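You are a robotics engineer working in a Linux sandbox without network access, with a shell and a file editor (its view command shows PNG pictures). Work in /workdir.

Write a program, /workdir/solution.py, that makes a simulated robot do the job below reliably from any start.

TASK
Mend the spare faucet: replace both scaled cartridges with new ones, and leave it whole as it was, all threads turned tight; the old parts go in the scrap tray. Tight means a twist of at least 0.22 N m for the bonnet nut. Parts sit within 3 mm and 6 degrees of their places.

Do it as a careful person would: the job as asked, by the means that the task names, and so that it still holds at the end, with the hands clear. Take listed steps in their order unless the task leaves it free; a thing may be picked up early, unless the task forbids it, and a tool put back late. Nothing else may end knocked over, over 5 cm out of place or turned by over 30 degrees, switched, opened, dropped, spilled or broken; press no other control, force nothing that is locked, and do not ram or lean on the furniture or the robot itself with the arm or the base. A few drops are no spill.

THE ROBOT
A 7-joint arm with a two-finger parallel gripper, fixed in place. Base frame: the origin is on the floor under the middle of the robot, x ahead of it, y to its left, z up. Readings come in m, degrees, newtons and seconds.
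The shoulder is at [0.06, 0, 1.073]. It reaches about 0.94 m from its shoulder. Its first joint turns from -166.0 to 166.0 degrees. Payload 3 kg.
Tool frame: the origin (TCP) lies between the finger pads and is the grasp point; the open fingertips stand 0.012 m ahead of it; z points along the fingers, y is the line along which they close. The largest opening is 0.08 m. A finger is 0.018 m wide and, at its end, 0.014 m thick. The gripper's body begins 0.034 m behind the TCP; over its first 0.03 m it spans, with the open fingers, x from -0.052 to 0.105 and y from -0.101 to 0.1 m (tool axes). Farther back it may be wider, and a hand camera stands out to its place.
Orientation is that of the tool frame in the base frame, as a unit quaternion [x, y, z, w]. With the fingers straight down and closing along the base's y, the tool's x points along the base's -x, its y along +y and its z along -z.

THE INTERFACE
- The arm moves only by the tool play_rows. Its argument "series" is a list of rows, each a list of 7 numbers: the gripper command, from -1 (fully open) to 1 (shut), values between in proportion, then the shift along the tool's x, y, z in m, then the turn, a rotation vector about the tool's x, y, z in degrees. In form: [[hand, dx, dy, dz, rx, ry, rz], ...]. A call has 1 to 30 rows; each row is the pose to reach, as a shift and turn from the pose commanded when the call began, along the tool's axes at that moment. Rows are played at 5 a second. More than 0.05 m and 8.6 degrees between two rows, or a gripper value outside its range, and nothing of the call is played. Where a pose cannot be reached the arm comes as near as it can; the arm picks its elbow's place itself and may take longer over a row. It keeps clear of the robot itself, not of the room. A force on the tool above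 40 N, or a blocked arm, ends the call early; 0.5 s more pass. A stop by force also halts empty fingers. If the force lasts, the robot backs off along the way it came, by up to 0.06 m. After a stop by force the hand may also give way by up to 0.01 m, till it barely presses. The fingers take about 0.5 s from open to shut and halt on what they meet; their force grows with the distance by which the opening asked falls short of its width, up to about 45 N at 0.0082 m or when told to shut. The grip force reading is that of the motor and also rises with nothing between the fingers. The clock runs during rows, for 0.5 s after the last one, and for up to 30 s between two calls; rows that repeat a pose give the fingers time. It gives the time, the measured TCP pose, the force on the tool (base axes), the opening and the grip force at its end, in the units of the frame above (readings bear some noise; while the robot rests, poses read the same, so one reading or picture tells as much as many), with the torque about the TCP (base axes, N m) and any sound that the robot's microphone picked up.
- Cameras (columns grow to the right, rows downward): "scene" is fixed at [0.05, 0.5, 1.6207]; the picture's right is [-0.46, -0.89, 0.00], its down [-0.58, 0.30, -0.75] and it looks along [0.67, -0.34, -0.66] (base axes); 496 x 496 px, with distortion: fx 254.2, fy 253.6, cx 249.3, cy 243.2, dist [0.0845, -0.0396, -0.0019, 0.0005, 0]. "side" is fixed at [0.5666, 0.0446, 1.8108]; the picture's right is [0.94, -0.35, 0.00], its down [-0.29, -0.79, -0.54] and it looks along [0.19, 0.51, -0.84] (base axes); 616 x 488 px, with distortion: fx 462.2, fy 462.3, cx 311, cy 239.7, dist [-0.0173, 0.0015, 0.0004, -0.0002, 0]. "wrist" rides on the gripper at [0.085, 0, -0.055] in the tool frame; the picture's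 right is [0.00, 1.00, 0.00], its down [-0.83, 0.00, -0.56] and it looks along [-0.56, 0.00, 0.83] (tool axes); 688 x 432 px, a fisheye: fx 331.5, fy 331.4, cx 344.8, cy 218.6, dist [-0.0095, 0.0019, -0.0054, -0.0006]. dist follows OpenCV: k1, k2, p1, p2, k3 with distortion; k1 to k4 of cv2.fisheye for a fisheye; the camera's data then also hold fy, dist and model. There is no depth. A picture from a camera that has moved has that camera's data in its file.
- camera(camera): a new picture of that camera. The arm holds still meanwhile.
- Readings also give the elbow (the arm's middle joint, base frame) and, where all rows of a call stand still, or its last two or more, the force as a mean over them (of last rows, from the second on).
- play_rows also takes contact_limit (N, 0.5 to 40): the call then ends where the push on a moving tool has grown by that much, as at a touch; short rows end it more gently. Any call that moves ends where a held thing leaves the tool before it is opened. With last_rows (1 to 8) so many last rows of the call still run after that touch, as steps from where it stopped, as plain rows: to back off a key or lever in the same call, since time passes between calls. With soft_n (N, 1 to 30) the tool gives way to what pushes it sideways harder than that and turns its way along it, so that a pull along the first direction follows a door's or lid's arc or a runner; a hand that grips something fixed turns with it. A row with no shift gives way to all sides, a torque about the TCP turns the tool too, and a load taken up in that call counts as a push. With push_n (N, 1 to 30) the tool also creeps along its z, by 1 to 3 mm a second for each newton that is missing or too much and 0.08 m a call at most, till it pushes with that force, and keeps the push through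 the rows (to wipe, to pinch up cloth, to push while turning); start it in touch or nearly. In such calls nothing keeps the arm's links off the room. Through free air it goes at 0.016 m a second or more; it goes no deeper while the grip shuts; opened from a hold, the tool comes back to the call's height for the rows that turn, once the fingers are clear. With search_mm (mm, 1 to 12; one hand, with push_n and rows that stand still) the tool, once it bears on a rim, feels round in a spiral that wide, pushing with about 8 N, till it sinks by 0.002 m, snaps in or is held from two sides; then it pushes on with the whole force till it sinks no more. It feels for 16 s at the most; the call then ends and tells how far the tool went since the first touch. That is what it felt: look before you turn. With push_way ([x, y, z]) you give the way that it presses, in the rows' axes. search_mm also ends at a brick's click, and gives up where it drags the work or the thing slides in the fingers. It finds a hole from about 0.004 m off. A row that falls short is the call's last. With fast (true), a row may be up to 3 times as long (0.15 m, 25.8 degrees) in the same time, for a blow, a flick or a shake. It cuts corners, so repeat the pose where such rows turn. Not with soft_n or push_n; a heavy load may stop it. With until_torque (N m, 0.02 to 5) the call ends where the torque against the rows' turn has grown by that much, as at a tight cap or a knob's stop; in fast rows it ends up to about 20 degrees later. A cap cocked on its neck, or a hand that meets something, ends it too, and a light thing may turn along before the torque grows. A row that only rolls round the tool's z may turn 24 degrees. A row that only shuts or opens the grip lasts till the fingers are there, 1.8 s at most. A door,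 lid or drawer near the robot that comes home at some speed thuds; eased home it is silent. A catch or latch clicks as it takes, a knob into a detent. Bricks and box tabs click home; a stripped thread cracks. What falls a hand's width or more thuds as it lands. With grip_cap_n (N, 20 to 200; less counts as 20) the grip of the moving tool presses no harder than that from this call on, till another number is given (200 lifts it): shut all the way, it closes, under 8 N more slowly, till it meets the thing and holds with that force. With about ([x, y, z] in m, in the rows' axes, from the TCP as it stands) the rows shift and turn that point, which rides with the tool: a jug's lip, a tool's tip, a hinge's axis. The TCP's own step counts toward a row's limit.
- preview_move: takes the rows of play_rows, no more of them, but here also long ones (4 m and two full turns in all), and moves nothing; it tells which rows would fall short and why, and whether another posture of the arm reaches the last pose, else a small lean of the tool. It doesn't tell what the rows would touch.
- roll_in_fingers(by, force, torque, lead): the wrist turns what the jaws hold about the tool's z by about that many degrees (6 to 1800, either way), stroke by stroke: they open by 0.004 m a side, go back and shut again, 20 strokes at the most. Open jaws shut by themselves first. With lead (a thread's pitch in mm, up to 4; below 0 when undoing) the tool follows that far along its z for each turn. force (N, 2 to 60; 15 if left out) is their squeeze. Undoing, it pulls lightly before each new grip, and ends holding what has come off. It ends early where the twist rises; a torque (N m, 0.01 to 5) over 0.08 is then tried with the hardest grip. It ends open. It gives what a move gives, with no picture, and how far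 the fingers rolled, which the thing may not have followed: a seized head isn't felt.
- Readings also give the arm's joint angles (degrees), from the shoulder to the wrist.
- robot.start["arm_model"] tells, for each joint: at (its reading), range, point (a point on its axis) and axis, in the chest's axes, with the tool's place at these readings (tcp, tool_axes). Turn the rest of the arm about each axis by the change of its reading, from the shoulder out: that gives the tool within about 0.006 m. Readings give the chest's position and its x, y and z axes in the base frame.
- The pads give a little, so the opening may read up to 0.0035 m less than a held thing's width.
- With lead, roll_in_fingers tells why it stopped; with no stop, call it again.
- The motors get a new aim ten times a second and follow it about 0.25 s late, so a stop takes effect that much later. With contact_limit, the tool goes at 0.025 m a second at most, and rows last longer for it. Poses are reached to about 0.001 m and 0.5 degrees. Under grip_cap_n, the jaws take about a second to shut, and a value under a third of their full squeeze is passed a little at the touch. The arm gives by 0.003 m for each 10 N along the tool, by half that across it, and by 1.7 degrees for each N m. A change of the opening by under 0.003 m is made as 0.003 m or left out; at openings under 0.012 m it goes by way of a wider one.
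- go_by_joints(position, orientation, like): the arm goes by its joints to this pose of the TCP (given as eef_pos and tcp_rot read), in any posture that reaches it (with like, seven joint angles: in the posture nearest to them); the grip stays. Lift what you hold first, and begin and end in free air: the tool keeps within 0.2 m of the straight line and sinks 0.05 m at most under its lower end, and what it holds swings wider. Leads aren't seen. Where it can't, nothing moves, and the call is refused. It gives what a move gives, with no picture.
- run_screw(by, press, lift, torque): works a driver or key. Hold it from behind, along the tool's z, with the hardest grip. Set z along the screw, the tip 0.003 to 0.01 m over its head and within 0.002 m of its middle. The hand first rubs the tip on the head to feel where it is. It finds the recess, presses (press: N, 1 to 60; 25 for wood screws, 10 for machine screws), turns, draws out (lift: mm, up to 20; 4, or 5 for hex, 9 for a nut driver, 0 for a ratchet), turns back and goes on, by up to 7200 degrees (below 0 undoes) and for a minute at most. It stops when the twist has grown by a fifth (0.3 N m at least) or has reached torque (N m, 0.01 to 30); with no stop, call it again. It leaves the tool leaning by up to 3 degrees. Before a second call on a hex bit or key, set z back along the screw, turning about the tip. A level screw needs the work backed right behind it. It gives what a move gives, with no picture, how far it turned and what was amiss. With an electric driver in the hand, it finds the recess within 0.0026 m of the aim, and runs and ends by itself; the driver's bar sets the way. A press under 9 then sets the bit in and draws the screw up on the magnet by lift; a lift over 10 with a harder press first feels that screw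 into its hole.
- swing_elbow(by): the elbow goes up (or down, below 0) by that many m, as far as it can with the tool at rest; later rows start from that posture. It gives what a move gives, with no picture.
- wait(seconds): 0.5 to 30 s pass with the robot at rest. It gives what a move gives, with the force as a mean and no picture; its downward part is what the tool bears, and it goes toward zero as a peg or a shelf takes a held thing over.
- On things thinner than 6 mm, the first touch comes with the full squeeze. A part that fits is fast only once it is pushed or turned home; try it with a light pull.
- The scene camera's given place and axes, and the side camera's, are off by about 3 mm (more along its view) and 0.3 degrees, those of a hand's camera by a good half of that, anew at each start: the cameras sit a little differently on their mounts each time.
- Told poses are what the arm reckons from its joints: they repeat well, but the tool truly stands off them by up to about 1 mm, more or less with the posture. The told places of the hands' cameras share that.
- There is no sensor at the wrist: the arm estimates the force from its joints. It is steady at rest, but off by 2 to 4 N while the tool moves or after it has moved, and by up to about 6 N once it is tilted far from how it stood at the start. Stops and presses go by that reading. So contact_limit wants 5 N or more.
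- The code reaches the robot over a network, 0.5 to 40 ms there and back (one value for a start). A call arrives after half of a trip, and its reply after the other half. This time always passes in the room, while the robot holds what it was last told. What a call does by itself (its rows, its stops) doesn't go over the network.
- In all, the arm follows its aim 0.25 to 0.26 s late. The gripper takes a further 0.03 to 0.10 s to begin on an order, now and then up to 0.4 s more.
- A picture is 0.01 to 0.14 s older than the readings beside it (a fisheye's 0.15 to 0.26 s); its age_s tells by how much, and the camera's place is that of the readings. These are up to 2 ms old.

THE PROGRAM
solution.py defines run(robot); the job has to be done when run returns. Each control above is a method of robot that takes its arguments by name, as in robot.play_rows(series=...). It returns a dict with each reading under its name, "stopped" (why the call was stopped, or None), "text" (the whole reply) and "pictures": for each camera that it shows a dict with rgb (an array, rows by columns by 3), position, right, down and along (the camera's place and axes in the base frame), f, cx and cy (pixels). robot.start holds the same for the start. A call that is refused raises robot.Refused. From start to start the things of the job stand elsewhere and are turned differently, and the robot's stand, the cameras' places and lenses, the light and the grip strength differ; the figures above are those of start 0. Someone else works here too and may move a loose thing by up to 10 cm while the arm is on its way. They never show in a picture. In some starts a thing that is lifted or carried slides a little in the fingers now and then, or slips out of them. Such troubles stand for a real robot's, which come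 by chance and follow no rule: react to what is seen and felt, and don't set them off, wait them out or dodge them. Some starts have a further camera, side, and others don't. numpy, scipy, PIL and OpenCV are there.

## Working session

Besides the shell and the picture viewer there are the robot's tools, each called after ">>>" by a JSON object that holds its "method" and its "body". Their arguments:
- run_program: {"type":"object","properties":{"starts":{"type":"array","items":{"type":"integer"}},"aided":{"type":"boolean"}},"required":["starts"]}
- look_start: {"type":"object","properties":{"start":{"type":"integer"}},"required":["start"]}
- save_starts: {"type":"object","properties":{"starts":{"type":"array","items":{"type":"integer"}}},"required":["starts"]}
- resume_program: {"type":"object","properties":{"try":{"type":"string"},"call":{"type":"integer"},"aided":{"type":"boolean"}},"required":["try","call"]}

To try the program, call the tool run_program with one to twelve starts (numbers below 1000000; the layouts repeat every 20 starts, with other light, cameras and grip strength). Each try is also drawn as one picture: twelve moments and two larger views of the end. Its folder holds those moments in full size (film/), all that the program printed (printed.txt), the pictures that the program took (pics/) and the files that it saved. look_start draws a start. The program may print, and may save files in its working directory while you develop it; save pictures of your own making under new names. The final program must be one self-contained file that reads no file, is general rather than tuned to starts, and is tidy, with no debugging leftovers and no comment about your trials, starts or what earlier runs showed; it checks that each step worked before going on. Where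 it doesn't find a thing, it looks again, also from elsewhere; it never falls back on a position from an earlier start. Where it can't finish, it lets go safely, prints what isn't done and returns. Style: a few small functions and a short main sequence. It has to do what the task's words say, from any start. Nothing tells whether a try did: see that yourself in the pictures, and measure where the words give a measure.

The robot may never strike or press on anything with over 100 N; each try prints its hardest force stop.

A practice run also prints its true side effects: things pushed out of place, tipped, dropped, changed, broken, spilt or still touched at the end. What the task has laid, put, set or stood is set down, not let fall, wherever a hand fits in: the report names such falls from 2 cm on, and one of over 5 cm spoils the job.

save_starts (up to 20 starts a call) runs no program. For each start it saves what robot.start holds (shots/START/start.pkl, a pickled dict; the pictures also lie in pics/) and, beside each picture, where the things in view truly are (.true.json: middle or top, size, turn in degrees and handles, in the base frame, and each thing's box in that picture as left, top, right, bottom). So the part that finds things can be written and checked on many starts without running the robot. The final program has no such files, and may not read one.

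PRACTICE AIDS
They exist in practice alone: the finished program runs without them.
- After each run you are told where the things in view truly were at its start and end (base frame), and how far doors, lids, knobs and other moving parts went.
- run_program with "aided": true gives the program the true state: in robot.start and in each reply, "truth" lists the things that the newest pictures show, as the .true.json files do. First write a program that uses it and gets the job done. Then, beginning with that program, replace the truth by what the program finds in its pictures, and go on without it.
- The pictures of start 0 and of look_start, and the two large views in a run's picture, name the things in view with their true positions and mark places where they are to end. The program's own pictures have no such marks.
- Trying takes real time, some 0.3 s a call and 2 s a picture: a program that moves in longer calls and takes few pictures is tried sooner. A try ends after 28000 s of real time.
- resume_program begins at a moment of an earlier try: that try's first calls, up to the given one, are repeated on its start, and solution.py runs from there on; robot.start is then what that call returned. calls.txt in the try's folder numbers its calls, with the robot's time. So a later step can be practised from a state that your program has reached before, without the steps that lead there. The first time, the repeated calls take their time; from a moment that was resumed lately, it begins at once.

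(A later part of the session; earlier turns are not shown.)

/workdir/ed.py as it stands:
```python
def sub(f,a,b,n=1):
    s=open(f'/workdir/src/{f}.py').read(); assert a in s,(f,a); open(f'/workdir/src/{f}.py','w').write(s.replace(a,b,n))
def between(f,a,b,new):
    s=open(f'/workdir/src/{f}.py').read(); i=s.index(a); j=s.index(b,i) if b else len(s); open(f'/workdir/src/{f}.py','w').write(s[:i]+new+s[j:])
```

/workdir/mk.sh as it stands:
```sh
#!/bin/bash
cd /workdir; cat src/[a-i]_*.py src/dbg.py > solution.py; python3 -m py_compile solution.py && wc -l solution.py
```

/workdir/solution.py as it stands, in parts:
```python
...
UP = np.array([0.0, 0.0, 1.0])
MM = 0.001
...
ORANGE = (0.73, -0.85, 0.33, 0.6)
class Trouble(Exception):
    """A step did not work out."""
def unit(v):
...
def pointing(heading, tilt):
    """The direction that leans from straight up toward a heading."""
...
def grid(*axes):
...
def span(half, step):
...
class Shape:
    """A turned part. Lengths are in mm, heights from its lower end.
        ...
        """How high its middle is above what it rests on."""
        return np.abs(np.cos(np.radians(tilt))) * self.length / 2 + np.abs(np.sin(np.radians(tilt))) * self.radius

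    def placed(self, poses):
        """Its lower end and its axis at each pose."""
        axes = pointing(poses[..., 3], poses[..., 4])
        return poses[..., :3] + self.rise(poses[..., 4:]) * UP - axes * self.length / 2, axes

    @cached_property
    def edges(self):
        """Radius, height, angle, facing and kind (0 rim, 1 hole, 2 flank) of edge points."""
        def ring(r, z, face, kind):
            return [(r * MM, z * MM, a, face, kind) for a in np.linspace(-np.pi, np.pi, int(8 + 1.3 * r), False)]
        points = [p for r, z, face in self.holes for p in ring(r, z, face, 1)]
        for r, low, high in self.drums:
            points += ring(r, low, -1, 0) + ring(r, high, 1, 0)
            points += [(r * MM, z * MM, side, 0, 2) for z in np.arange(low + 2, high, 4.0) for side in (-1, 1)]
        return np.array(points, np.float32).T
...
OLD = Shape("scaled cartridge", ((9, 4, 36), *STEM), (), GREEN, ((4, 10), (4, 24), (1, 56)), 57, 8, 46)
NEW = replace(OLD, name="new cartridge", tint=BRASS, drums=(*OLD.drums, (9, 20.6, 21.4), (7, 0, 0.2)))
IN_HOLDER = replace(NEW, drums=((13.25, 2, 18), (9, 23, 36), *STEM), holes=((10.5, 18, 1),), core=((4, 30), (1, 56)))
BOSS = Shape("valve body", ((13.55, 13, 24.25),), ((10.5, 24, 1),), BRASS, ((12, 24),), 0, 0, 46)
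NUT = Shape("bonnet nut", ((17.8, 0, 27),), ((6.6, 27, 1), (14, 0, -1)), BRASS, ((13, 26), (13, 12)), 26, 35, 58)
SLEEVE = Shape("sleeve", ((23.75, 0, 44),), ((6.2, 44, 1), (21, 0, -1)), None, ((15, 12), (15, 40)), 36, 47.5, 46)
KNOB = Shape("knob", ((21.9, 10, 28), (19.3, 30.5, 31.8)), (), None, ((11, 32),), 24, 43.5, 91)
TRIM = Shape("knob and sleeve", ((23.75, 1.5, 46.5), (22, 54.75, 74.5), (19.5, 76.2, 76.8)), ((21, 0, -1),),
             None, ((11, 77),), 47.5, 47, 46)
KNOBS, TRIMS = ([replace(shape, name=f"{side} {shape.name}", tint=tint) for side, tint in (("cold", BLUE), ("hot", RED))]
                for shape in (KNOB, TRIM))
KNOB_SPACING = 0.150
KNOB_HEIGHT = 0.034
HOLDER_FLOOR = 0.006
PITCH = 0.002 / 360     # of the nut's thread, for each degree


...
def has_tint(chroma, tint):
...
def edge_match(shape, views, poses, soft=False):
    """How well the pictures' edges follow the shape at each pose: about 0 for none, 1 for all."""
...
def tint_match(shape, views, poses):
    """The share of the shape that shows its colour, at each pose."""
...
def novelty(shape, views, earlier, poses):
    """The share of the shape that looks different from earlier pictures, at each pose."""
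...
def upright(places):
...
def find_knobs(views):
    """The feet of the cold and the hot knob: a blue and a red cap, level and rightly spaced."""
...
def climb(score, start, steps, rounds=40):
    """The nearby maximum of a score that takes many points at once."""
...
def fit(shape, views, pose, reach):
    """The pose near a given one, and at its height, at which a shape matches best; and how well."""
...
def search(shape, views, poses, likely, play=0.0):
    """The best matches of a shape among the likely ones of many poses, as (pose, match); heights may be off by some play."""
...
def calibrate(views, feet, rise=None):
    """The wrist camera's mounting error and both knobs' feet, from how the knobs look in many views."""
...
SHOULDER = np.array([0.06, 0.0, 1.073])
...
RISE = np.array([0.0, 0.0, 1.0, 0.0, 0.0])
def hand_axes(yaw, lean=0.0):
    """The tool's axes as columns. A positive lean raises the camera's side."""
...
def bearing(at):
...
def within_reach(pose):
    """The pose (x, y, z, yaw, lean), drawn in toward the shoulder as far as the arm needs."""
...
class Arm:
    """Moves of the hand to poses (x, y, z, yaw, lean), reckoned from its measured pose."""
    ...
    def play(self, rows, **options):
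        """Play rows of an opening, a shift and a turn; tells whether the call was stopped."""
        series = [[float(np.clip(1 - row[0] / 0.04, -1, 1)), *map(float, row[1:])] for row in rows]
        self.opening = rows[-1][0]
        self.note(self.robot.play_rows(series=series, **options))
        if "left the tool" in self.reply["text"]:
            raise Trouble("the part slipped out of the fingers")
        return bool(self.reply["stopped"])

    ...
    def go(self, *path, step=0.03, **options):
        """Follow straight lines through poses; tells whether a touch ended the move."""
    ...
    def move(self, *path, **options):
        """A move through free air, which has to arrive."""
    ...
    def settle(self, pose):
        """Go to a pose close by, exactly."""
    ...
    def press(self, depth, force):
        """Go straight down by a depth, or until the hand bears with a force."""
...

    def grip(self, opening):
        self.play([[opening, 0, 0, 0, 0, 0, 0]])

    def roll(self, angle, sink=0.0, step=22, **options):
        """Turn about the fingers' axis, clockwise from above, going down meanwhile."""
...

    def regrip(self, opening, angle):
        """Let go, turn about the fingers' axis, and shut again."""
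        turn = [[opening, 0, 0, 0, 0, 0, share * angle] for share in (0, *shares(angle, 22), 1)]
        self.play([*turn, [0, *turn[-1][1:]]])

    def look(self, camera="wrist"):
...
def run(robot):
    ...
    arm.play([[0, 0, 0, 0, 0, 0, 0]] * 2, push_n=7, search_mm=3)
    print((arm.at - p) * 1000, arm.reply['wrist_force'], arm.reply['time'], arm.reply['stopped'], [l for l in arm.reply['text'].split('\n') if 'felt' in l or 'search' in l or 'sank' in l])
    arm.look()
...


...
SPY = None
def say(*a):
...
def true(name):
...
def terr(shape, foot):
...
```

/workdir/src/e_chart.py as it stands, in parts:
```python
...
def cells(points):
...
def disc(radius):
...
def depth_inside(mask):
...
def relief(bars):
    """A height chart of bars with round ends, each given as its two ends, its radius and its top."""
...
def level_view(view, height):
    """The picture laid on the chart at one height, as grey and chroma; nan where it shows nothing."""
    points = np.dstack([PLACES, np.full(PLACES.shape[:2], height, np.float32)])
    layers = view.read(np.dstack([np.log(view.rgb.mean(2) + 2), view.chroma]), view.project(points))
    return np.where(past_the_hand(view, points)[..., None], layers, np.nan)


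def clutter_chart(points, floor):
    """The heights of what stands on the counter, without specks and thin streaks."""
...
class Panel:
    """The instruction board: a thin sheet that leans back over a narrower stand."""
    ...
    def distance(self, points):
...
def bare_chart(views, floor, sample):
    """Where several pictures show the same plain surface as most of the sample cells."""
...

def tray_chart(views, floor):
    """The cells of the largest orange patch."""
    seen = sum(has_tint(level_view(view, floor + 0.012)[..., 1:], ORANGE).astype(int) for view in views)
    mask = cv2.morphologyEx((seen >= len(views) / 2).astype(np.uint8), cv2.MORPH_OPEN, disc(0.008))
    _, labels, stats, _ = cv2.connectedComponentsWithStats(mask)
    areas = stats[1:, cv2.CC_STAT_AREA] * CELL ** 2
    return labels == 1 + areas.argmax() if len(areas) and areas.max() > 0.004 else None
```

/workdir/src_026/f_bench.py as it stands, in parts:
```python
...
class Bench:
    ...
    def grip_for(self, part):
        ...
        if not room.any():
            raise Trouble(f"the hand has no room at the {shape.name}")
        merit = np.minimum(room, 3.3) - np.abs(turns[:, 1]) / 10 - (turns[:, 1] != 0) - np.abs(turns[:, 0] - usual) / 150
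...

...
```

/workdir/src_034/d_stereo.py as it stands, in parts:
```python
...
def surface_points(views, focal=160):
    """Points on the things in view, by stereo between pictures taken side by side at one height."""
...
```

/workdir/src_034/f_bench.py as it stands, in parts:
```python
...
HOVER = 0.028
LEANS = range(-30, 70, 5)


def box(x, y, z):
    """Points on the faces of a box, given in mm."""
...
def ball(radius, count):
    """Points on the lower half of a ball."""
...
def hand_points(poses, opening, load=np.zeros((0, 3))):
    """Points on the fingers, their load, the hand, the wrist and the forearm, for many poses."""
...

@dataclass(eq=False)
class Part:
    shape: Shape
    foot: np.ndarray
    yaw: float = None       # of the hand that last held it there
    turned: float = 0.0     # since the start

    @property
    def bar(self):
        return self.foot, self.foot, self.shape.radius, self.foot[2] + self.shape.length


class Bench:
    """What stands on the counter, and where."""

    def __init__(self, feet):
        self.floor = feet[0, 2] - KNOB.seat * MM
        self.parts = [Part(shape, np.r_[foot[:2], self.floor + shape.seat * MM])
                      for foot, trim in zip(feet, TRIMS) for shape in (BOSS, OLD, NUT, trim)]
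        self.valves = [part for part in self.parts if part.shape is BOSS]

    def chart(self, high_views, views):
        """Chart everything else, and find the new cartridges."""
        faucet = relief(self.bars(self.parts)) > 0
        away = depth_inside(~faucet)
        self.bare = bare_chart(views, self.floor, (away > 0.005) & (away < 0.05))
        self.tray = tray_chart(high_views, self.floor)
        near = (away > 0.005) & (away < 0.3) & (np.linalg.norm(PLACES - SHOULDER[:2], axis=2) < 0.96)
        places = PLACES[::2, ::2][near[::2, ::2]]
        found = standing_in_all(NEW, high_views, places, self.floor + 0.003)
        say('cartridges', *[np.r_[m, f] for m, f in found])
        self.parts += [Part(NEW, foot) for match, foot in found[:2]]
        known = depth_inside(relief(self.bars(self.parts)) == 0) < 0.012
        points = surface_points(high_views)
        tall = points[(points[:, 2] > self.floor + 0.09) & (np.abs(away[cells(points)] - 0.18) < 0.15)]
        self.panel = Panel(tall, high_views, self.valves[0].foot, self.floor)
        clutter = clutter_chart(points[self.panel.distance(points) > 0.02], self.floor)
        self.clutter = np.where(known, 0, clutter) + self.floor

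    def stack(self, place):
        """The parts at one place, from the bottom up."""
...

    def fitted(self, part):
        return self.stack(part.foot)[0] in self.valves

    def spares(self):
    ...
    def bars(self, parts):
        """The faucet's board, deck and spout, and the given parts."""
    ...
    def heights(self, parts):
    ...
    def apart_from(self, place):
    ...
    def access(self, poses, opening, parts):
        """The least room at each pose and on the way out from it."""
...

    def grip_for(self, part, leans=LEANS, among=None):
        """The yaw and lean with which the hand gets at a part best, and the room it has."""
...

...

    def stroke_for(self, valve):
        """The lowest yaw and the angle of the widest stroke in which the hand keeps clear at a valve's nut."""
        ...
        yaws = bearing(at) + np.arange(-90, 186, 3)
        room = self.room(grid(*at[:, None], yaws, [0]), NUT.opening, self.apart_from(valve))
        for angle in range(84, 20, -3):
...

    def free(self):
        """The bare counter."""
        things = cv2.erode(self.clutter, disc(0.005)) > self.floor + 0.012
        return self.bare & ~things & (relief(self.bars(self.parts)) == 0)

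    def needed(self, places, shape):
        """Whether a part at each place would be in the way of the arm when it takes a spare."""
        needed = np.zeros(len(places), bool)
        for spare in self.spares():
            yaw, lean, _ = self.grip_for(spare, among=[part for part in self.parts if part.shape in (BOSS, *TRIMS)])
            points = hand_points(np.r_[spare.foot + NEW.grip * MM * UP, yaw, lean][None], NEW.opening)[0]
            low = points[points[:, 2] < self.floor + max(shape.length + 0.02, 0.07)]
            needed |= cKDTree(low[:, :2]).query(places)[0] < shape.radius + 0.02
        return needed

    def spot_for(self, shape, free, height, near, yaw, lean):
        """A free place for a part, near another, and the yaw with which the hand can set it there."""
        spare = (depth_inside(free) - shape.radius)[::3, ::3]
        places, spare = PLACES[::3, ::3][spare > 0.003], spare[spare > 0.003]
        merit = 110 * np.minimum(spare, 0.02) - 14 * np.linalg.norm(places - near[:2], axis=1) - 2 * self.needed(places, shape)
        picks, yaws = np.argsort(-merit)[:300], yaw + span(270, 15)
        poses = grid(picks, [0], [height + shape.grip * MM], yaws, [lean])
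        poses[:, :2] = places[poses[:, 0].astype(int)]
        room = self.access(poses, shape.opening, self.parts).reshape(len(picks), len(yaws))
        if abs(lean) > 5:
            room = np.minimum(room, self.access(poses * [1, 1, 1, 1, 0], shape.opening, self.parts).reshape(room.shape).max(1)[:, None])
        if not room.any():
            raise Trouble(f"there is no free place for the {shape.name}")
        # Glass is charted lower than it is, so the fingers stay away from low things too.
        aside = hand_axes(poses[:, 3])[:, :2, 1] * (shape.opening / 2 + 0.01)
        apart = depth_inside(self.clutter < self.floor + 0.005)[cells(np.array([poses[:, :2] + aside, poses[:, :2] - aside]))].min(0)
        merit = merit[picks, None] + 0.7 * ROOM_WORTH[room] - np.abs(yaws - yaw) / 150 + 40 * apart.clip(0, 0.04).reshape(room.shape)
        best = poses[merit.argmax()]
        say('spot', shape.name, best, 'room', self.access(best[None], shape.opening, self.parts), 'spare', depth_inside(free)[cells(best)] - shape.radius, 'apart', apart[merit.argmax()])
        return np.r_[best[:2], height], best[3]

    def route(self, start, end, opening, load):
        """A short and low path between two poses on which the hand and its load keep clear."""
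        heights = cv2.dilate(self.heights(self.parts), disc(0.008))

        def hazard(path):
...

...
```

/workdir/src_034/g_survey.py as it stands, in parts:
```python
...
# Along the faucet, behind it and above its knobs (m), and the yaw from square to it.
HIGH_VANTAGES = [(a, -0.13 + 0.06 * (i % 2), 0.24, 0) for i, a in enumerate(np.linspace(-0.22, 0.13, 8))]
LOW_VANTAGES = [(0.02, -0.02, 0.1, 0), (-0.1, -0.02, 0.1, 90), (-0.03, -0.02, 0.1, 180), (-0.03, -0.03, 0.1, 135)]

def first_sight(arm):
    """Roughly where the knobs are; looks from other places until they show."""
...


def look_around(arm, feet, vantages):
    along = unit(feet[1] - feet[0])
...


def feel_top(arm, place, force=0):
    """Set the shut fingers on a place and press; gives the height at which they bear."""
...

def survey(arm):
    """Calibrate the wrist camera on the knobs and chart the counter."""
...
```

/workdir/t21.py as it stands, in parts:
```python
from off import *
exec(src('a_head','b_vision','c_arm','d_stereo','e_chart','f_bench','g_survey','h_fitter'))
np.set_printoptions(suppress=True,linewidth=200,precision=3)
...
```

```bash
cd /workdir; python3 - <<'EOF'
from ed import *
between('e_chart','def tray_chart',None,'''def tray_chart(views, floor):
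    """The cells of the largest orange patch."""
    seen = sum(has_tint(level_view(view, floor + 0.012)[..., 1:], ORANGE).astype(int) for view in views)
    mask = cv2.morphologyEx((seen >= len(views) / 2).astype(np.uint8), cv2.MORPH_OPEN, disc(0.008))
    _, labels, stats, _ = cv2.connectedComponentsWithStats(mask)
    areas = np.r_[0, stats[1:, cv2.CC_STAT_AREA]] * CELL ** 2
    if areas.max() < 0.004:
        raise Trouble("the scrap tray is not to be seen")
    return labels == areas.argmax()
''')
sub('e_chart','np.dstack([np.log(view.rgb.mean(2) + 2), view.chroma])','np.dstack([np.log(view.rgb.mean(2) + 2), view.chroma])')
between('f_bench','@dataclass(eq=False)\nclass Part','    def stack(self','''@dataclass(eq=False)
class Part:
    """A part at rest: standing (tilt 0), lying (90) or upside down (180)."""
    shape: Shape
    foot: np.ndarray        # the place that it rests on
    heading: float = 0.0
    tilt: float = 0.0
    yaw: float = None       # of the hand that last held it there
    turned: float = 0.0     # since the start
    missed: tuple = ()      # yaws of the hand at which taking it went wrong
    pieces: tuple = ()      # into which it has come apart

    @property
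    def pose(self):
        return np.r_[self.foot, self.heading, self.tilt]

    @property
    def middle(self):
        return self.foot + self.shape.rise(self.tilt) * UP

    @property
    def bar(self):
        half = pointing(self.heading, self.tilt) * self.shape.length / 2
        return self.middle - half, self.middle + half, self.shape.radius, 2 * self.middle[2] - self.foot[2]

    @property
    def width(self):
        """The most that the fingers may have between them."""
        return 2 * self.shape.radius if self.tilt == 90 else self.shape.width * MM

    @property
    def usual_yaw(self):
        return bearing(self.foot) if self.yaw is None else self.yaw

    def grips(self, leans):
        """The poses in which the hand could take it."""
        shape = self.shape
        if self.tilt != 90:
            return grid(*(self.foot + shape.grip * MM * UP)[:, None], self.usual_yaw + span(300, 5), leans)
        places = [self.foot + (along * MM - shape.length / 2) * pointing(self.heading, 90) for along in (shape.grip, 20)]
        return np.vstack([grid(*(place + max(shape.radius, LOWEST_GRIP) * UP)[:, None], self.heading + span(540, 180), leans)
                          for place in places])


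class Hold:
    """How a part sits in the fingers: its middle in the tool's axes, and the hand's lean at which it is upright."""

    def __init__(self, part, hand):
        self.part, self.shape, self.opening, self.doubtful = part, part.shape, part.width + GAPE, False
        self.middle = (part.middle - hand[:3]) @ hand_axes(*hand[3:]) * [1, 0, 1]
        ahead = part.tilt == 90 and np.cos(np.radians(part.heading - hand[3])) > 0
        self.lean = hand[4] + (-90 if ahead else part.tilt)

    def points(self):
        """Points on the part's two ends, in the tool's axes."""
        end, half = ball(self.shape.radius, 30) * [1, 1, 0], self.shape.length / 2 * UP
        return self.middle + np.vstack([end - half, end + half]) @ hand_axes(0, self.lean)

    def over(self, spots):
        """The hand's poses that have the part resting on spots, each a place with the hand's yaw and lean."""
        reach = self.shape.rise(spots[..., 4:] - self.lean) * UP - hand_axes(spots[..., 3], spots[..., 4]) @ self.middle
        return spots + upright(reach)

    def setting(self):
        """The most upright tilt at which the part can be set down, the hand's lean for it, and how far it then tips."""
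        grip = self.shape.length / 2 - (hand_axes(0, self.lean) @ self.middle)[2]
        tilts = np.array([0, 90, -90, 180])
        leans = np.clip(self.lean - tilts, -31, [66 if grip > 0.04 else 45, 45, 45, 45])
        tips = np.abs(self.lean - tilts - leans)
        best = np.argmin(np.abs(tilts) + 1000 * (tips - (6 if self.shape.slender else 31)).clip(0))
        return tilts[best], leans[best], tips[best]

    def correct(self, view, hand):
        """Take note if the picture clearly shows that the part has slid or swung in the fingers."""
        def middles(slips):
            return hand_axes(hand[3], hand[4] - slips[:, 3]) @ self.middle + slips[:, :3] @ hand_axes(hand[3]).T

        def score(slips):
            tilts = hand[4] - self.lean - slips[:, 3:]
            feet = hand[:3] + middles(slips) - self.shape.rise(tilts) * UP
            return edge_match(self.shape, [view], np.c_[feet, np.full(len(feet), hand[3]), tilts])
        slips = grid(span(0.006, 0.001), [0.0], np.arange(-0.007, 0.022, 0.001), span(21, 3))
        scores, slight = score(slips), np.array([0.0031, 1, 0.0035, 5])
        steps = [0.0005, 0.0005, 0.0005, 1]
        _, unmoved = climb(score, slips[(scores - (np.abs(slips) > slight).any(1)).argmax()], steps, 2)
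        slip, match = climb(score, slips[scores.argmax()], steps)
        say('hang', self.shape.name, slip * [1000, 1000, 1000, 1], match, unmoved)
        if match > unmoved + 0.12 and (np.abs(slip) > slight).any():
            say('SLID')
            self.middle = middles(slip[None])[0] @ hand_axes(*hand[3:]) * [1, 0, 1]
            self.lean, self.doubtful = self.lean + slip[3], True


class Bench:
    """What stands on the counter, and where."""

    def __init__(self, feet, stations, views):
        """Chart the counter from the knobs' feet and the pictures taken at some stations."""
        self.floor, self.stations, self.views = feet[0, 2] - KNOB.seat * MM, stations, views
        self.parts = [Part(shape, np.r_[foot[:2], self.floor + shape.seat * MM])
                      for foot, trim in zip(feet, TRIMS) for shape in (BOSS, OLD, NUT, trim)]
        self.valves = [part for part in self.parts if part.shape is BOSS]
        away = depth_inside(relief(self.bars(self.parts)) == 0)
        self.around = (away < 0.3) & (np.linalg.norm(PLACES - SHOULDER[:2], axis=2) < 0.96)
        self.bare = bare_chart(views, self.floor, (away > 0.005) & (away < 0.05))
        for _ in self.valves:
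            pose, match = self.best_of(self.standing_spares(views))
            say('spare', pose, match)
            if match < 0.15:
                raise Trouble("a new cartridge is not to be seen")
            self.parts.append(Part(NEW, pose[:3]))
        points = surface_points(views[:HIGH])
        tall = points[(points[:, 2] > self.floor + 0.09) & (np.abs(away[cells(points)] - 0.18) < 0.15)]
        self.panel = Panel(tall, views[:HIGH], self.valves[0].foot, self.floor)
        self.chart(views, points)

    def chart(self, views, points):
        """Chart the tray, and the heights of all that is no part of the job."""
        self.tray = tray_chart(views[:HIGH], self.floor)
        known = depth_inside(relief(self.bars(self.parts)) == 0) < 0.012
        self.clutter = self.floor + np.where(known, 0, clutter_chart(points[self.panel.distance(points) > 0.02], self.floor))

    def places(self, cells, rise):
        """Upright poses, 5 mm apart, on some cells of the chart that no part takes up."""
        places = PLACES[::2, ::2][(cells & (relief([part.bar for part in self.parts]) == 0))[::2, ::2]]
        return upright(np.c_[places, np.full(len(places), self.floor + rise)])

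    def best_of(self, found):
        return max(found, key=lambda item: item[1], default=(None, 0))

    def standing_spares(self, views):
        """Where new cartridges may stand, on the counter or in their holder, as (pose, match)."""
        options = (NEW, self.places(self.around, 0)), (IN_HOLDER, self.places(self.around, HOLDER_FLOOR))
        return [found for look, poses in options for found in search(look, views, poses, tint_match(look, views, poses))]

    def whereabouts(self, part, views, earlier, valve):
        """The pose and match of a missing part: where it was, on the valve, or anywhere the counter looks different."""
        shape, board = part.shape, relief(self.bars([])) > 0
        places = np.vstack([self.places(self.around, 0), self.places(board, BOARD_TOP)])
        places = places[novelty(PROBE, views, earlier, places) > 0.3]
        rests = [(0, 0)] + [(0, 180), *[(heading, 90) for heading in range(0, 360, 15)]] * (shape not in TRIMS)
        poses = np.vstack([places + [0, 0, 0, *rest] for rest in rests])
        found = search(shape, views, poses, novelty(shape, views, earlier, poses), 0.003)
        seats = np.r_[valve.foot[:2], self.floor + shape.seat * MM, 0, 0] + np.outer(np.arange(0, 0.025, 0.002), RISE)
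        found += search(shape, views, seats, np.ones(len(seats)), 0.001)
        found += [fit(self.look_of(part), views, part.pose, 0.004)] * (len(self.stack(part.foot)) == 0)
        found += self.standing_spares(views) if shape is NEW else []
        if shape in TRIMS:
            found = [(pose, match) for pose, match in found if tint_match(shape, views, pose[None]) > 0.5]
        say('found', shape.name, *[np.r_[pose, match] for pose, match in sorted(found, key=lambda item: -item[1])[:4]])
        return self.best_of(found)

    def look_of(self, part):
        raised = abs(part.foot[2] - self.floor - HOLDER_FLOOR) < 0.001
        return IN_HOLDER if part.shape is NEW and raised and not part.tilt else part.shape

''')
sub('f_bench','LEANS = range(-30, 70, 5)','''LEANS = range(-30, 70, 5)
GAPE = 0.013            # how much wider than a part the fingers open
LOWEST_GRIP = 0.0185    # at which leaning fingers keep off the counter
CAMERA = np.array([0.085, 0.0, -0.055])''')
sub('f_bench','''    def fitted(self, part):
        return self.stack(part.foot)[0] in self.valves
''','''    def fitted(self, part):
        return not part.tilt and any(other in self.valves for other in self.stack(part.foot))
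''')
between('f_bench','    def grip_for','    def stroke_for','''    def hidden(self, part, poses):
        """Whether something keeps the wrist camera from seeing a part, from just above each pose."""
        eyes = np.c_[poses[:, :2], np.full(len(poses), part.bar[3] + HOVER)] + hand_axes(poses[:, 3], poses[:, 4]) @ CAMERA
        sight = np.linspace(eyes, part.middle, 15)
        return (sight[..., 2] < self.heights(self.apart_from(part.foot))[cells(sight)]).any(0)

    def grip_for(self, part, leans=LEANS, among=None):
        """The pose in which the hand takes a part best, and the room that it has."""
        poses = part.grips(leans[1:] if part.tilt else leans)
        room = self.access(poses, part.width + GAPE, among or self.apart_from(part.foot))
        change, lean = np.abs(poses[:, 3:] - [part.usual_yaw, 0]).T
        merit = ROOM_WORTH[room] - change / 200 - 2 * self.hidden(part, poses)
        merit -= 2 * sum(np.abs(poses[:, 3] - yaw) < 30 for yaw in part.missed)
        if part.tilt:
            tilt, _, tip = np.transpose([Hold(part, pose).setting() for pose in poses])
            merit -= np.abs(tilt) / 25 + tip / 20 + lean / 100
        else:
            merit -= lean / 40 + (3 if part.shape is NUT else 0.6) * (lean > 0) + 0.5 * (change > 0) * (part.yaw is not None)
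        if among is None: say('grip', part.shape.name, poses[merit.argmax()], room[merit.argmax()])  # DBG
        return poses[merit.argmax()], room[merit.argmax()]

    def spares_to_take(self, valve):
        """The spare to fit at a bare valve, preceded by the other if that has to be set aside first."""
        spares = sorted(self.spares(), key=lambda part: np.linalg.norm(part.foot - valve.foot))
        if len(spares) == 1:
            return spares
        fixed = [part for part in self.parts if part not in spares]
        later = [*self.valves, Part(TRIM, valve.foot)]
        plans = []
        for first, second in (spares, spares[::-1]):
            now = min(self.grip_for(first)[1], 3)
            plans += [(min(now, self.grip_for(second, among=later)[1]), [first]),
                      (min(now, self.grip_for(second, among=fixed)[1]) - 0.9, [first, second])]
        return max(plans, key=lambda plan: plan[0])[1]

''')
sub('f_bench','NUT.opening, self.apart_from(valve)','NUT.width * MM + GAPE, self.apart_from(valve)')
between('f_bench','    def free(self','    def route','''    def free(self):
        """The bare counter."""
        things = cv2.erode(self.clutter, disc(0.005)) > self.floor + 0.012
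        return self.bare & ~things & ~self.tray & (relief(self.bars(self.parts)) == 0)

    def needed(self, places, shape):
        """Whether a part at each place would be in the way of the arm when it takes a spare."""
        needed = np.zeros(len(places), bool)
        for spare in self.spares():
            pose, _ = self.grip_for(spare, among=[part for part in self.parts if part.shape in (BOSS, *TRIMS)])
            points = hand_points(pose[None], spare.width + GAPE)[0]
            low = points[points[:, 2] < self.floor + max(shape.length + 0.02, 0.07)]
            needed |= cKDTree(low[:, :2]).query(places)[0] < shape.radius + 0.02
        return needed

    def room_to_set(self, hold, spots):
        """The room for setting a part down and for taking it up in a better hold, for spots by place and yaw."""
        def room(poses):
            return self.access(poses.reshape(-1, 5), hold.opening, self.parts).reshape(poses.shape[:2])
        tilt, lean, _ = hold.setting()
        if not tilt and abs(lean) < 5:
            return room(hold.over(spots))
        rise = max(hold.shape.radius, LOWEST_GRIP) if tilt % 180 else hold.shape.grip * MM
        again = spots * [1, 1, 1, 1, 0] + [0, 0, rise, 0, -25 if tilt else 0]
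        again = np.max([room(again + [0, 0, 0, turn, 0]) for turn in ((-180, 180) if tilt < 0 else (0,))], 0)
        return np.minimum(room(hold.over(spots)), again if tilt % 180 else again.max(1, keepdims=True))

    def spot_for(self, hold, free, near, yaw):
        """A free place for a held part near another, with the yaw and lean of the hand that sets it there."""
        shape, (tilt, lean, _) = hold.shape, hold.setting()
        spare = (depth_inside(free) - np.hypot(shape.radius, shape.length / 2 * (tilt % 180 > 0)))[::3, ::3]
        places, spare = PLACES[::3, ::3][spare > 0.003], spare[spare > 0.003]
        worth = 110 * np.minimum(spare, 0.02) - 14 * np.linalg.norm(places - near[:2], axis=1) - 2 * self.needed(places, shape)
        turns = span(270, 15)
        for picks in np.split(np.argsort(-worth), range(300, len(worth), 300))[:len(worth) and 5]:
            spots = grid(np.zeros(len(picks)), [0], [near[2]], yaw + turns, [lean]).reshape(len(picks), -1, 5)
            spots[..., :2] = places[picks, None]
            room = self.room_to_set(hold, spots)
            if room.any():
                # Glass is charted lower than it is, so the fingers stay away from low things too.
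                aside = hand_axes(spots[..., 3])[..., 1] * (hold.opening / 2 + 0.01)
                fingers = spots[..., :3] + np.array([aside, -aside])
                apart = depth_inside(self.clutter < self.floor + 0.005)[cells(fingers)].min(0).clip(0, 0.04)
                merit = worth[picks, None] + 0.7 * ROOM_WORTH[room] - np.abs(turns) / 150 + 40 * apart
                say('spot', shape.name, spots.reshape(-1, 5)[merit.argmax()], 'room', room.ravel()[merit.argmax()], 'tilt', tilt)
                return spots.reshape(-1, 5)[merit.argmax()]
        raise Trouble(f"there is no free place for the {shape.name}")

''')
sub('a_head','''    @cached_property
    def edges''','''    @cached_property
    def edges''')
sub('a_head','KNOB_SPACING = 0.150','''PROBE = Shape("anything", ((6, 0, 16),), (), None, ((4, 8),), 0, 0, 0)
KNOB_SPACING = 0.150''')
sub('a_head','HOLDER_FLOOR = 0.006','HOLDER_FLOOR = 0.006\nBOARD_TOP = 0.02')
sub('c_arm','''    def regrip(self, opening, angle):
        """Let go, turn about the fingers' axis, and shut again."""
        turn = [[opening, 0''','''    def regrip(self, angle):
        """Let go, turn about the fingers' axis, and shut again."""
        turn = [[self.width + 0.009, 0''')
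sub('c_arm','''    def grip(self, opening):''','''    def feel_in(self):
        """Feel round in a small spiral under a light push, until what is held sinks."""
        self.play([[self.opening, 0, 0, 0, 0, 0, 0]] * 2, push_n=7, search_mm=3)

    def grip(self, opening):''')

between('g_survey','def look_around','def feel_top','''def stations_for(feet, vantages):
    along = unit(feet[1] - feet[0])
    back = np.cross(along, UP)
    yaw = np.degrees(np.arctan2(back[1], back[0]))
    return [within_reach(np.r_[feet.mean(0) + a * along + b * back + (KNOB_HEIGHT + height) * UP, yaw + turn, 0])
            for a, b, height, turn in vantages]


def look_from(arm, stations, move):
    """A picture from each station, reached by a given way of moving."""
    arm.grip(0.08)
    views = []
    for station in stations:
        move(station)
        views.append(arm.look())
    return views


''')
between('g_survey','HIGH_VANTAGES =','def first_sight','''HIGH = 8
HIGH_VANTAGES = np.array([(a, -0.13 + 0.06 * (i % 2), 0.24, 0) for i, a in enumerate(np.linspace(-0.22, 0.13, HIGH))])
LOW_VANTAGES = np.array([(0.02, -0.02, 0.1, 0), (-0.1, -0.02, 0.1, 90), (-0.03, -0.02, 0.1, 180), (-0.03, -0.03, 0.1, 135)])


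''')
between('g_survey','def survey',None,'''def survey(arm, feet, shift):
    """Calibrate the wrist camera on the knobs and chart the counter."""
    high = stations_for(feet, HIGH_VANTAGES + shift)
    views = look_from(arm, high, arm.move)
    feet, match = find_knobs(views[3:6])
    if match < 0.4:
        raise Trouble("the knobs are not to be seen from close by")
    low = stations_for(feet, LOW_VANTAGES)
    views += look_from(arm, low, arm.move)
    _, feet = calibrate(views, feet)
    top = feet[0] + KNOB_HEIGHT * UP
    arm.move(np.r_[top + 0.04 * UP, arm.yaw, 0])
    arm.mount, feet = calibrate(views, feet, feel_top(arm, top) - KNOB_HEIGHT)
    say('mount', arm.mount * 1000, feet, match, terr(KNOBS[0], feet[0]), terr(KNOBS[1], feet[1]))
    bench = Bench(feet, np.array(high + low), views)
    globals()['KEEP'] = dict(mount=arm.mount, feet=feet, stations=bench.stations, clutter=bench.clutter.astype(np.float16), bare=bench.bare, tray=bench.tray, new=[p.foot for p in bench.parts[8:]], panel=bench.panel.__dict__)  # DBG
    return bench


def get_bearings(arm):
    """Survey the bench, from other places if something does not show."""
    feet = first_sight(arm)
    for shift in ((0, 0, 0, 0), (0, -0.04, 0.03, 0), (-0.03, 0.05, 0.02, 0)):
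        try:
            return survey(arm, feet, shift)
        except Trouble as trouble:
            print(f"Looking again: {trouble}.")
            arm.move(np.r_[arm.at[:2], feet[0, 2] + 0.2, arm.yaw, 0])
    raise Trouble("the things of the job were not all found")
''')
EOF
cat > src/h_fitter.py <<'EOF'


# ----------------------------------------------------------------- handling

class Fitter:
    """Takes parts, carries them and puts them down or on."""

    def __init__(self, arm, bench):
        self.arm, self.bench, self.hold = arm, bench, None

    @property
    def carrying(self):
        return self.hold is not None and self.hold.part not in self.bench.parts and self.arm.width > 0.004

    def travel(self, pose):
        load = self.hold.points() if self.hold else np.zeros((0, 3))
        self.arm.move(*self.bench.route(self.arm.pose, within_reach(pose), self.arm.width, load))

    def hover_height(self, foot):
        return max(part.bar[3] for part in self.bench.stack(foot)) + HOVER

    def locate(self, part, view):
        """Correct the pose of a part and of those stacked with it; tells whether it was about right."""
        stack = self.bench.stack(part.foot)
        seen = stack[0] if part.shape.slender else part     # a cartridge can lean in its valve
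        pose, match = fit(self.bench.look_of(seen), [view], seen.pose, 0.015)
        shift = pose - seen.pose
        say('see', seen.shape.name, pose, 'moved', shift[:2] * 1000, 'match', match, terr(part.shape, pose[:3]))
        if match < 0.18:
            raise Trouble(f"the {part.shape.name} is not where it was")
        for other in stack:
            other.foot, other.heading = other.foot + shift[:3], other.heading + shift[3]
        return np.linalg.norm(shift[:2]) < 0.005 and abs(shift[3]) < 6

    def grasp(self, part, yaw=None):
        """Look at a part from close by, and shut the fingers on it."""
        arm, shape = self.arm, part.shape
        SPY.tag = 'grasp ' + shape.name  # DBG
        arm.grip(part.width + GAPE)
        for _ in range(3):
            pose, room = self.bench.grip_for(part) if yaw is None else (np.r_[part.foot + shape.grip * MM * UP, yaw, 0], 1)
            if not room:
                raise Trouble(f"the hand has no room at the {shape.name}")
            self.travel(np.r_[pose[:2], self.hover_height(part.foot), pose[3:]])
            before = part.pose
            if self.locate(part, arm.look()):
                break
        pose = pose + part.pose - before
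        arm.settle(np.r_[pose[:2], arm.at[2] - 0.008, pose[3:]])
        arm.go(np.r_[pose[:2], arm.at[2] - 0.004, pose[3:]], pose, contact_limit=8)
        if arm.at[2] > pose[2] + 0.003:
            raise Trouble(f"the fingers did not get down to the {shape.name}")
        arm.grip(0)
        if not shape.width * MM - 0.004 < arm.width < part.width + 0.002:
            raise Trouble(f"the fingers missed the {shape.name}")
        self.hold, part.yaw = Hold(part, arm.pose), pose[3]

    def check_hold(self):
        """See that the part is still in the fingers, and how; gives the picture."""
        if not self.carrying:
            raise Trouble("the part slipped out of the fingers")
        view = self.arm.look()
        say('nominal', self.hold.middle * 1000, self.hold.lean, terr(self.hold.shape, self.arm.at + self.arm.axes @ self.hold.middle - self.hold.shape.length / 2 * UP))
        self.hold.correct(view, self.arm.pose)
        return view

    def unscrew(self, nut):
        """Undo the nut stroke by stroke, until it follows a light pull."""
        arm = self.arm
        yaw, angle = self.bench.stroke_for(nut.foot)
        say('stroke', yaw, angle)
        self.grasp(nut, yaw)
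        SPY.tag = 'unscrew'  # DBG
        for turned in range(angle, 1800, angle):
            arm.roll(-angle, -angle * PITCH, step=7 if turned == angle else 22)
            if turned > THREAD - 80:
                height = arm.at[2]
                arm.roll(0, -0.004)
                if arm.at[2] > height + 0.003:
                    return
                arm.roll(0, 0.004)
            arm.regrip(angle)
        raise Trouble("the nut does not come off")

    def work_loose(self, cartridge):
        """Twist a cartridge to and fro while drawing it up, so that its seals let go before the faucet lifts."""
        arm = self.arm
        yaw, angle = self.bench.stroke_for(cartridge.foot)
        self.grasp(cartridge, yaw)
        SPY.tag = 'loosen'  # DBG
        self.hold.doubtful = cartridge.shape is NEW     # it only comes out again if it went in askew
        clear, half = arm.at[2] + 0.019, min(angle / 2, 22)
        for _ in range(8):
            turns = np.array([half, 2 * half, half, 0] * 4)
            arm.move(np.r_[arm.at, yaw, 0])
            arm.play([[0, 0, 0, -0.0006 * i, 0, 0, -turn] for i, turn in enumerate(turns, 1)], contact_limit=10)
            if arm.at[2] > clear:
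                return
        raise Trouble(f"the {cartridge.shape.name} is stuck")

    def take(self, part):
        """Get a part off its place and draw it straight up, clear of what it sat on."""
        arm, fitted = self.arm, self.bench.fitted(part)
        if fitted and part.shape is NUT:
            self.unscrew(part)
        elif fitted and part.shape.slender:
            self.work_loose(part)
        else:
            self.grasp(part)
        SPY.tag = 'lift ' + part.shape.name  # DBG
        start = arm.pose
        if arm.go(start + 0.012 * RISE, contact_limit=35) or arm.reply["wrist_force"][2] < -10:
            arm.go(start, contact_limit=25)
            raise Trouble(f"the {part.shape.name} is stuck")
        self.bench.parts.remove(part)
        top = max([part.foot[2] + 0.018, *[other.bar[3] for other in self.bench.stack(part.foot)]])
        height = self.hold.over(np.r_[start[:2], top + 0.014, start[3:]])[2]
        arm.move(np.r_[start[:2], height, start[3:]], step=0.015)
        self.check_hold()

    def lower(self, spot, force):
        """Go down until the held part bears; gives how far it is above the spot."""
        arm, pose = self.arm, self.hold.over(spot)
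        arm.settle(np.r_[pose[:2], arm.at[2] - 0.012, pose[3:]])
        for _ in range(3):
            before = arm.at[2]
            arm.go(np.r_[pose[:2], before - 0.004, pose[3:]], pose - 0.008 * RISE, contact_limit=force)
            if arm.at[2] < pose[2] + 0.003 or arm.at[2] > before - 0.001 or arm.reply["wrist_force"][2] > force / 2:
                break
        say('gap', (arm.at - pose[:3]) * 1000)
        return arm.at[2] - pose[2]

    def release(self, foot, tilt=0):
        """Let the held part go, and draw the hand up off it."""
        arm, part = self.arm, self.hold.part
        arm.grip(self.hold.opening)
        part.turned += arm.yaw - part.yaw
        part.foot, part.heading, part.tilt = foot, arm.yaw + 180 * (tilt > 0), abs(tilt)
        self.hold, part.yaw, part.missed = None, arm.yaw, ()
        self.bench.parts.append(part)
        arm.move(np.r_[arm.at[:2], self.hover_height(foot), arm.yaw, arm.lean], step=0.015)

    def set_down(self, free, near):
        """Set the held part on a free place; tries elsewhere if something is in the way."""
        hold = self.hold
        SPY.tag = 'set ' + hold.shape.name  # DBG
        for _ in range(4):
            spot = self.bench.spot_for(hold, free, near, self.arm.yaw)
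            self.travel(hold.over(spot) + (HOVER + 0.005) * RISE)
            self.check_hold()
            tilt, spot[4], _ = hold.setting()
            if abs(self.lower(spot, 5)) < 0.006:
                return self.release(spot[:3], tilt)
            self.arm.move(hold.over(spot) + 0.06 * RISE)
            free = free & (np.linalg.norm(PLACES - spot[:2], axis=2) > 0.025)
        raise Trouble(f"the {hold.shape.name} does not get down to the counter")

    def park(self, valve):
        self.set_down(self.bench.free(), np.r_[valve.foot[:2], self.bench.floor])

    def right(self, valve, suits):
        """Set the held part down and take it again, until it is upright at a lean of the hand that suits."""
        part = self.hold.part
        for _ in range(5):
            if not self.hold.doubtful and suits(self.hold.lean):
                return
            self.park(valve)
            self.take(part)
        raise Trouble(f"the {part.shape.name} does not come upright")

    def scrap(self, valve):
        """Stand the held part in the tray, after a look at where that is now."""
        def tray():
            inside = (depth_inside(bench.tray) > 0.006) & (relief([part.bar for part in bench.parts]) == 0)
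            return inside, np.r_[PLACES[bench.tray].mean(0), bench.floor + 0.004]
        bench = self.bench
        self.right(valve, lambda lean: abs(lean) < 17)
        SPY.tag = 'tray'  # DBG
        self.travel(self.hold.over(bench.spot_for(self.hold, *tray(), self.arm.yaw)) + 0.085 * RISE)
        bench.tray = tray_chart([self.check_hold()], bench.floor)
        say('tray', tray()[1], bench.tray.sum() * CELL ** 2, [t['centre'] for t in true('scrap')])
        self.set_down(*tray())

    def seat_on(self, valve):
        return np.r_[valve.foot[:2], self.bench.floor + self.hold.shape.seat * MM]

    def offer(self, valve, yaw, force, play):
        """Bring the held part over a valve and lower it on, until it is within some play of its seat."""
        arm, hold = self.arm, self.hold
        SPY.tag = 'offer ' + hold.shape.name  # DBG
        for nudge in (0, 0, 0.002, -0.002):
            for _ in range(3):
                self.travel(hold.over(np.r_[valve.foot[:2], self.hover_height(valve.foot), yaw, hold.lean]))
                if self.locate(self.bench.stack(valve.foot)[-1], self.check_hold()):
                    break
            if hold.doubtful:
                raise Trouble(f"the {hold.shape.name} has slid in the fingers")
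            spot = np.r_[self.seat_on(valve) + nudge * hand_axes(yaw)[:, 0], yaw, hold.lean]
            if play < self.lower(spot, force) < 0.014 and abs(hold.lean) < 2:
                arm.feel_in()
                say('felt', (arm.pose - hold.over(spot))[:3] * 1000)
            if arm.at[2] - hold.over(spot)[2] < play:
                return
            arm.move(np.r_[arm.at[:2], hold.over(spot)[2] + 0.05, arm.yaw, arm.lean])
        raise Trouble(f"the {hold.shape.name} does not go on")

    def push_on(self, valve):
        """Set the held part on a valve, turned as it was at the start, and press it home with the fingertips."""
        def grip(lean):
            return self.bench.grip_for(Part(shape, self.seat_on(valve), yaw=part.yaw - part.turned), [lean])
        arm, part, shape = self.arm, self.hold.part, self.hold.shape
        self.right(valve, lambda lean: abs(lean) < 2 or abs(lean) < 32 and grip(lean)[1] >= 2)
        pose, _ = grip(self.hold.lean)
        self.offer(valve, pose[3], 8, 0.0195 if shape is NEW else 0.004)
        SPY.tag = 'push'  # DBG
        if shape is NEW:
            arm.press(arm.at[2] - self.hold.over(np.r_[self.seat_on(valve), pose[3:]])[2], 22)
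        self.release(self.seat_on(valve))
        if shape is SLEEVE:
            return
        if abs(arm.lean) > 2:
            self.travel(np.r_[part.foot[:2], self.hover_height(part.foot), self.bench.grip_for(part, [0])[0][3:]])
        top = part.foot + (shape.length + (-0.0005 if shape is NEW else 0.0022)) * UP
        for force in (30, 33):
            proud = feel_top(arm, top, force) - top[2]
            say('top', shape.name, proud)
            if -0.003 < proud < 0.0015:
                return
        part.foot = part.foot + max(proud, 0) * UP
        raise Trouble(f"the {shape.name} is not home")

    def wind_up(self):
        """Turn on in small steps; tells whether the nut bore the full twist."""
        twists = [0, 0]
        while len(twists) < 10 and min(twists[-2:]) < 0.42 and twists[-1] < 0.6:
            self.arm.roll(2)
            twists.append(self.arm.reply["moment"][2])
            if len(twists) > 4 and max(twists) < 0.25:
                break
        say('wind', np.array(twists[2:]))
        return min(twists[-2:]) >= 0.42 or twists[-1] >= 0.6

    def screw_on(self, valve):
        """Set the held nut on its thread, run it down and tighten it."""
        arm = self.arm
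        self.right(valve, lambda lean: abs(lean) < 2)
        yaw, angle = self.bench.stroke_for(valve.foot)
        self.offer(valve, yaw + angle, 6, 0.007)
        SPY.tag = 'screw'  # DBG
        turned, tight = 0, False
        while not tight and turned < 1800:
            if turned:
                arm.regrip(arm.yaw - yaw - angle)
            start, near = arm.yaw, turned + angle > THREAD - 100
            turn = start - yaw - 12 * near
            stopped = arm.roll(turn, turn * PITCH, step=5 if near else 22, until_torque=0.25 if near else 0.45)
            turned += max(start - arm.yaw, 1)
            tight = stopped and self.wind_up()
        say('turned', turned, arm.reply['moment'])
        self.release(self.seat_on(valve))
        if not tight or turned < THREAD - 360:
            raise Trouble("the nut did not run down its thread")

    # ------------------------------------------------------- after a trouble

    def let_go(self, valve):
        """Get the hand free: park what it carries, or open it and draw it up."""
        arm = self.arm
        if self.carrying:
            return self.park(valve)
        self.hold = None
        arm.grip(max(arm.opening, arm.width + GAPE))
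        arm.move(arm.pose + 0.04 * RISE, step=0.015)

    def find(self, part, views, earlier, valve):
        """Put a missing part on the chart where the pictures show it; tells whether they do."""
        bench = self.bench
        pose, match = bench.whereabouts(part, views, earlier, valve)
        if match < (0.35 if part.shape in TRIMS else 0.2):
            return False
        levels = np.array([bench.floor, bench.floor + HOLDER_FLOOR, bench.floor + part.shape.seat * MM, pose[2]])
        part.foot = np.r_[pose[:2], levels[(np.abs(levels - pose[2]) <= [0.004, 0.002, 0.002, 0]).argmax()]]
        part.heading, part.tilt = pose[3:]
        bench.parts.append(part)
        return True

    def recover(self, part, valve):
        """Get the hand free, look the bench over again and find the part, or its pieces."""
        arm, bench = self.arm, self.bench
        SPY.tag = 'recover'  # DBG
        toward = np.clip(arm.at - bench.stations[-1, :3], -0.1, 0.1) * [1, 1, 0]
        part.missed += (arm.yaw,) * (part in bench.parts)
        self.let_go(valve)
        missing = part.pieces or [part]
        views = look_from(arm, bench.stations, self.travel)
        bench.parts = [other for other in bench.parts if other not in missing]
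        if not part.pieces and part.shape in TRIMS and not self.find(part, views, bench.views, valve):
            missing = part.pieces = Part(SLEEVE, part.foot), Part(KNOBS[TRIMS.index(part.shape)], part.foot)
        missing = [lost for lost in missing if lost not in bench.parts and not self.find(lost, views, bench.views, valve)]
        if missing:
            some = np.flatnonzero(bench.room(bench.stations + upright(toward), 0.08, bench.parts) > 2)
            more = look_from(arm, bench.stations[some] + upright(toward), self.travel)
            missing = [lost for lost in missing if not self.find(lost, more, [bench.views[i] for i in some], valve)]
        if missing:
            raise Trouble(f"the {missing[0].shape.name} is nowhere to be seen")
        bench.chart(views, surface_points(views[:HIGH]))

    def shift(self, part, put, valve):
        """Take a part and put it down or on; after a trouble, find it and try again."""
        for attempt in range(6):
            try:
                if attempt:
                    self.recover(part, valve)
                if part.pieces or part.shape is OLD and self.bench.tray[cells(part.foot)]:
                    break
                self.take(part)
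                return put(valve)
            except Trouble as trouble:
                say('TROUBLE', SPY.tag, trouble)
                print(f"Trouble with the {part.shape.name}: {trouble}.")
        else:
            raise Trouble(f"the {part.shape.name} could not be dealt with")
        for piece in part.pieces:
            self.shift(piece, put, valve)
EOF
cat > src/i_main.py <<'EOF'


# ------------------------------------------------------------------ the job

def mend(fitter, valve):
    """Replace the cartridge of one valve, and put that side together again."""
    _, old, nut, trim = fitter.bench.stack(valve.foot)
    fitter.shift(trim, fitter.park, valve)
    fitter.shift(nut, fitter.park, valve)
    fitter.shift(old, fitter.scrap, valve)
    *in_the_way, new = fitter.bench.spares_to_take(valve)
    for spare in in_the_way:
        fitter.shift(spare, fitter.park, valve)
    fitter.shift(new, fitter.push_on, valve)
    fitter.shift(nut, fitter.screw_on, valve)
    fitter.shift(trim, fitter.push_on, valve)


def stand_clear(arm):
    """Set down whatever the fingers still hold, and draw the hand up."""
    if arm.opening == 0 and arm.width > 0.004:
        arm.go(arm.pose - 0.2 * RISE, contact_limit=6)
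        arm.grip(arm.width + GAPE)
    arm.go(arm.pose + 0.06 * RISE, contact_limit=10)


def run(robot):
    arm, undone = Arm(robot), ["cold", "hot"]
    try:
        fitter = Fitter(arm, get_bearings(arm))
        for valve in fitter.bench.valves[::-1]:
            mend(fitter, valve)
            undone.pop()
        print("Both cartridges are replaced.")
    except (Trouble, robot.Refused) as trouble:
        print(f"Not mended: the {' and the '.join(undone)} side, because {trouble}.")
    stand_clear(arm)
EOF
python3 - <<'EOF'
from ed import *
sub('a_head','PITCH = 0.002 / 360     # of the nut\'s thread, for each degree','PITCH = 0.002 / 360     # of the nut\'s thread, for each degree\nTHREAD = 1080           # degrees from its start to its end')
EOF
./mk.sh; python3 -m pyflakes solution.py 2>&1 | head
```

```text
1497 solution.py
python3.13: No module named pyflakes
```

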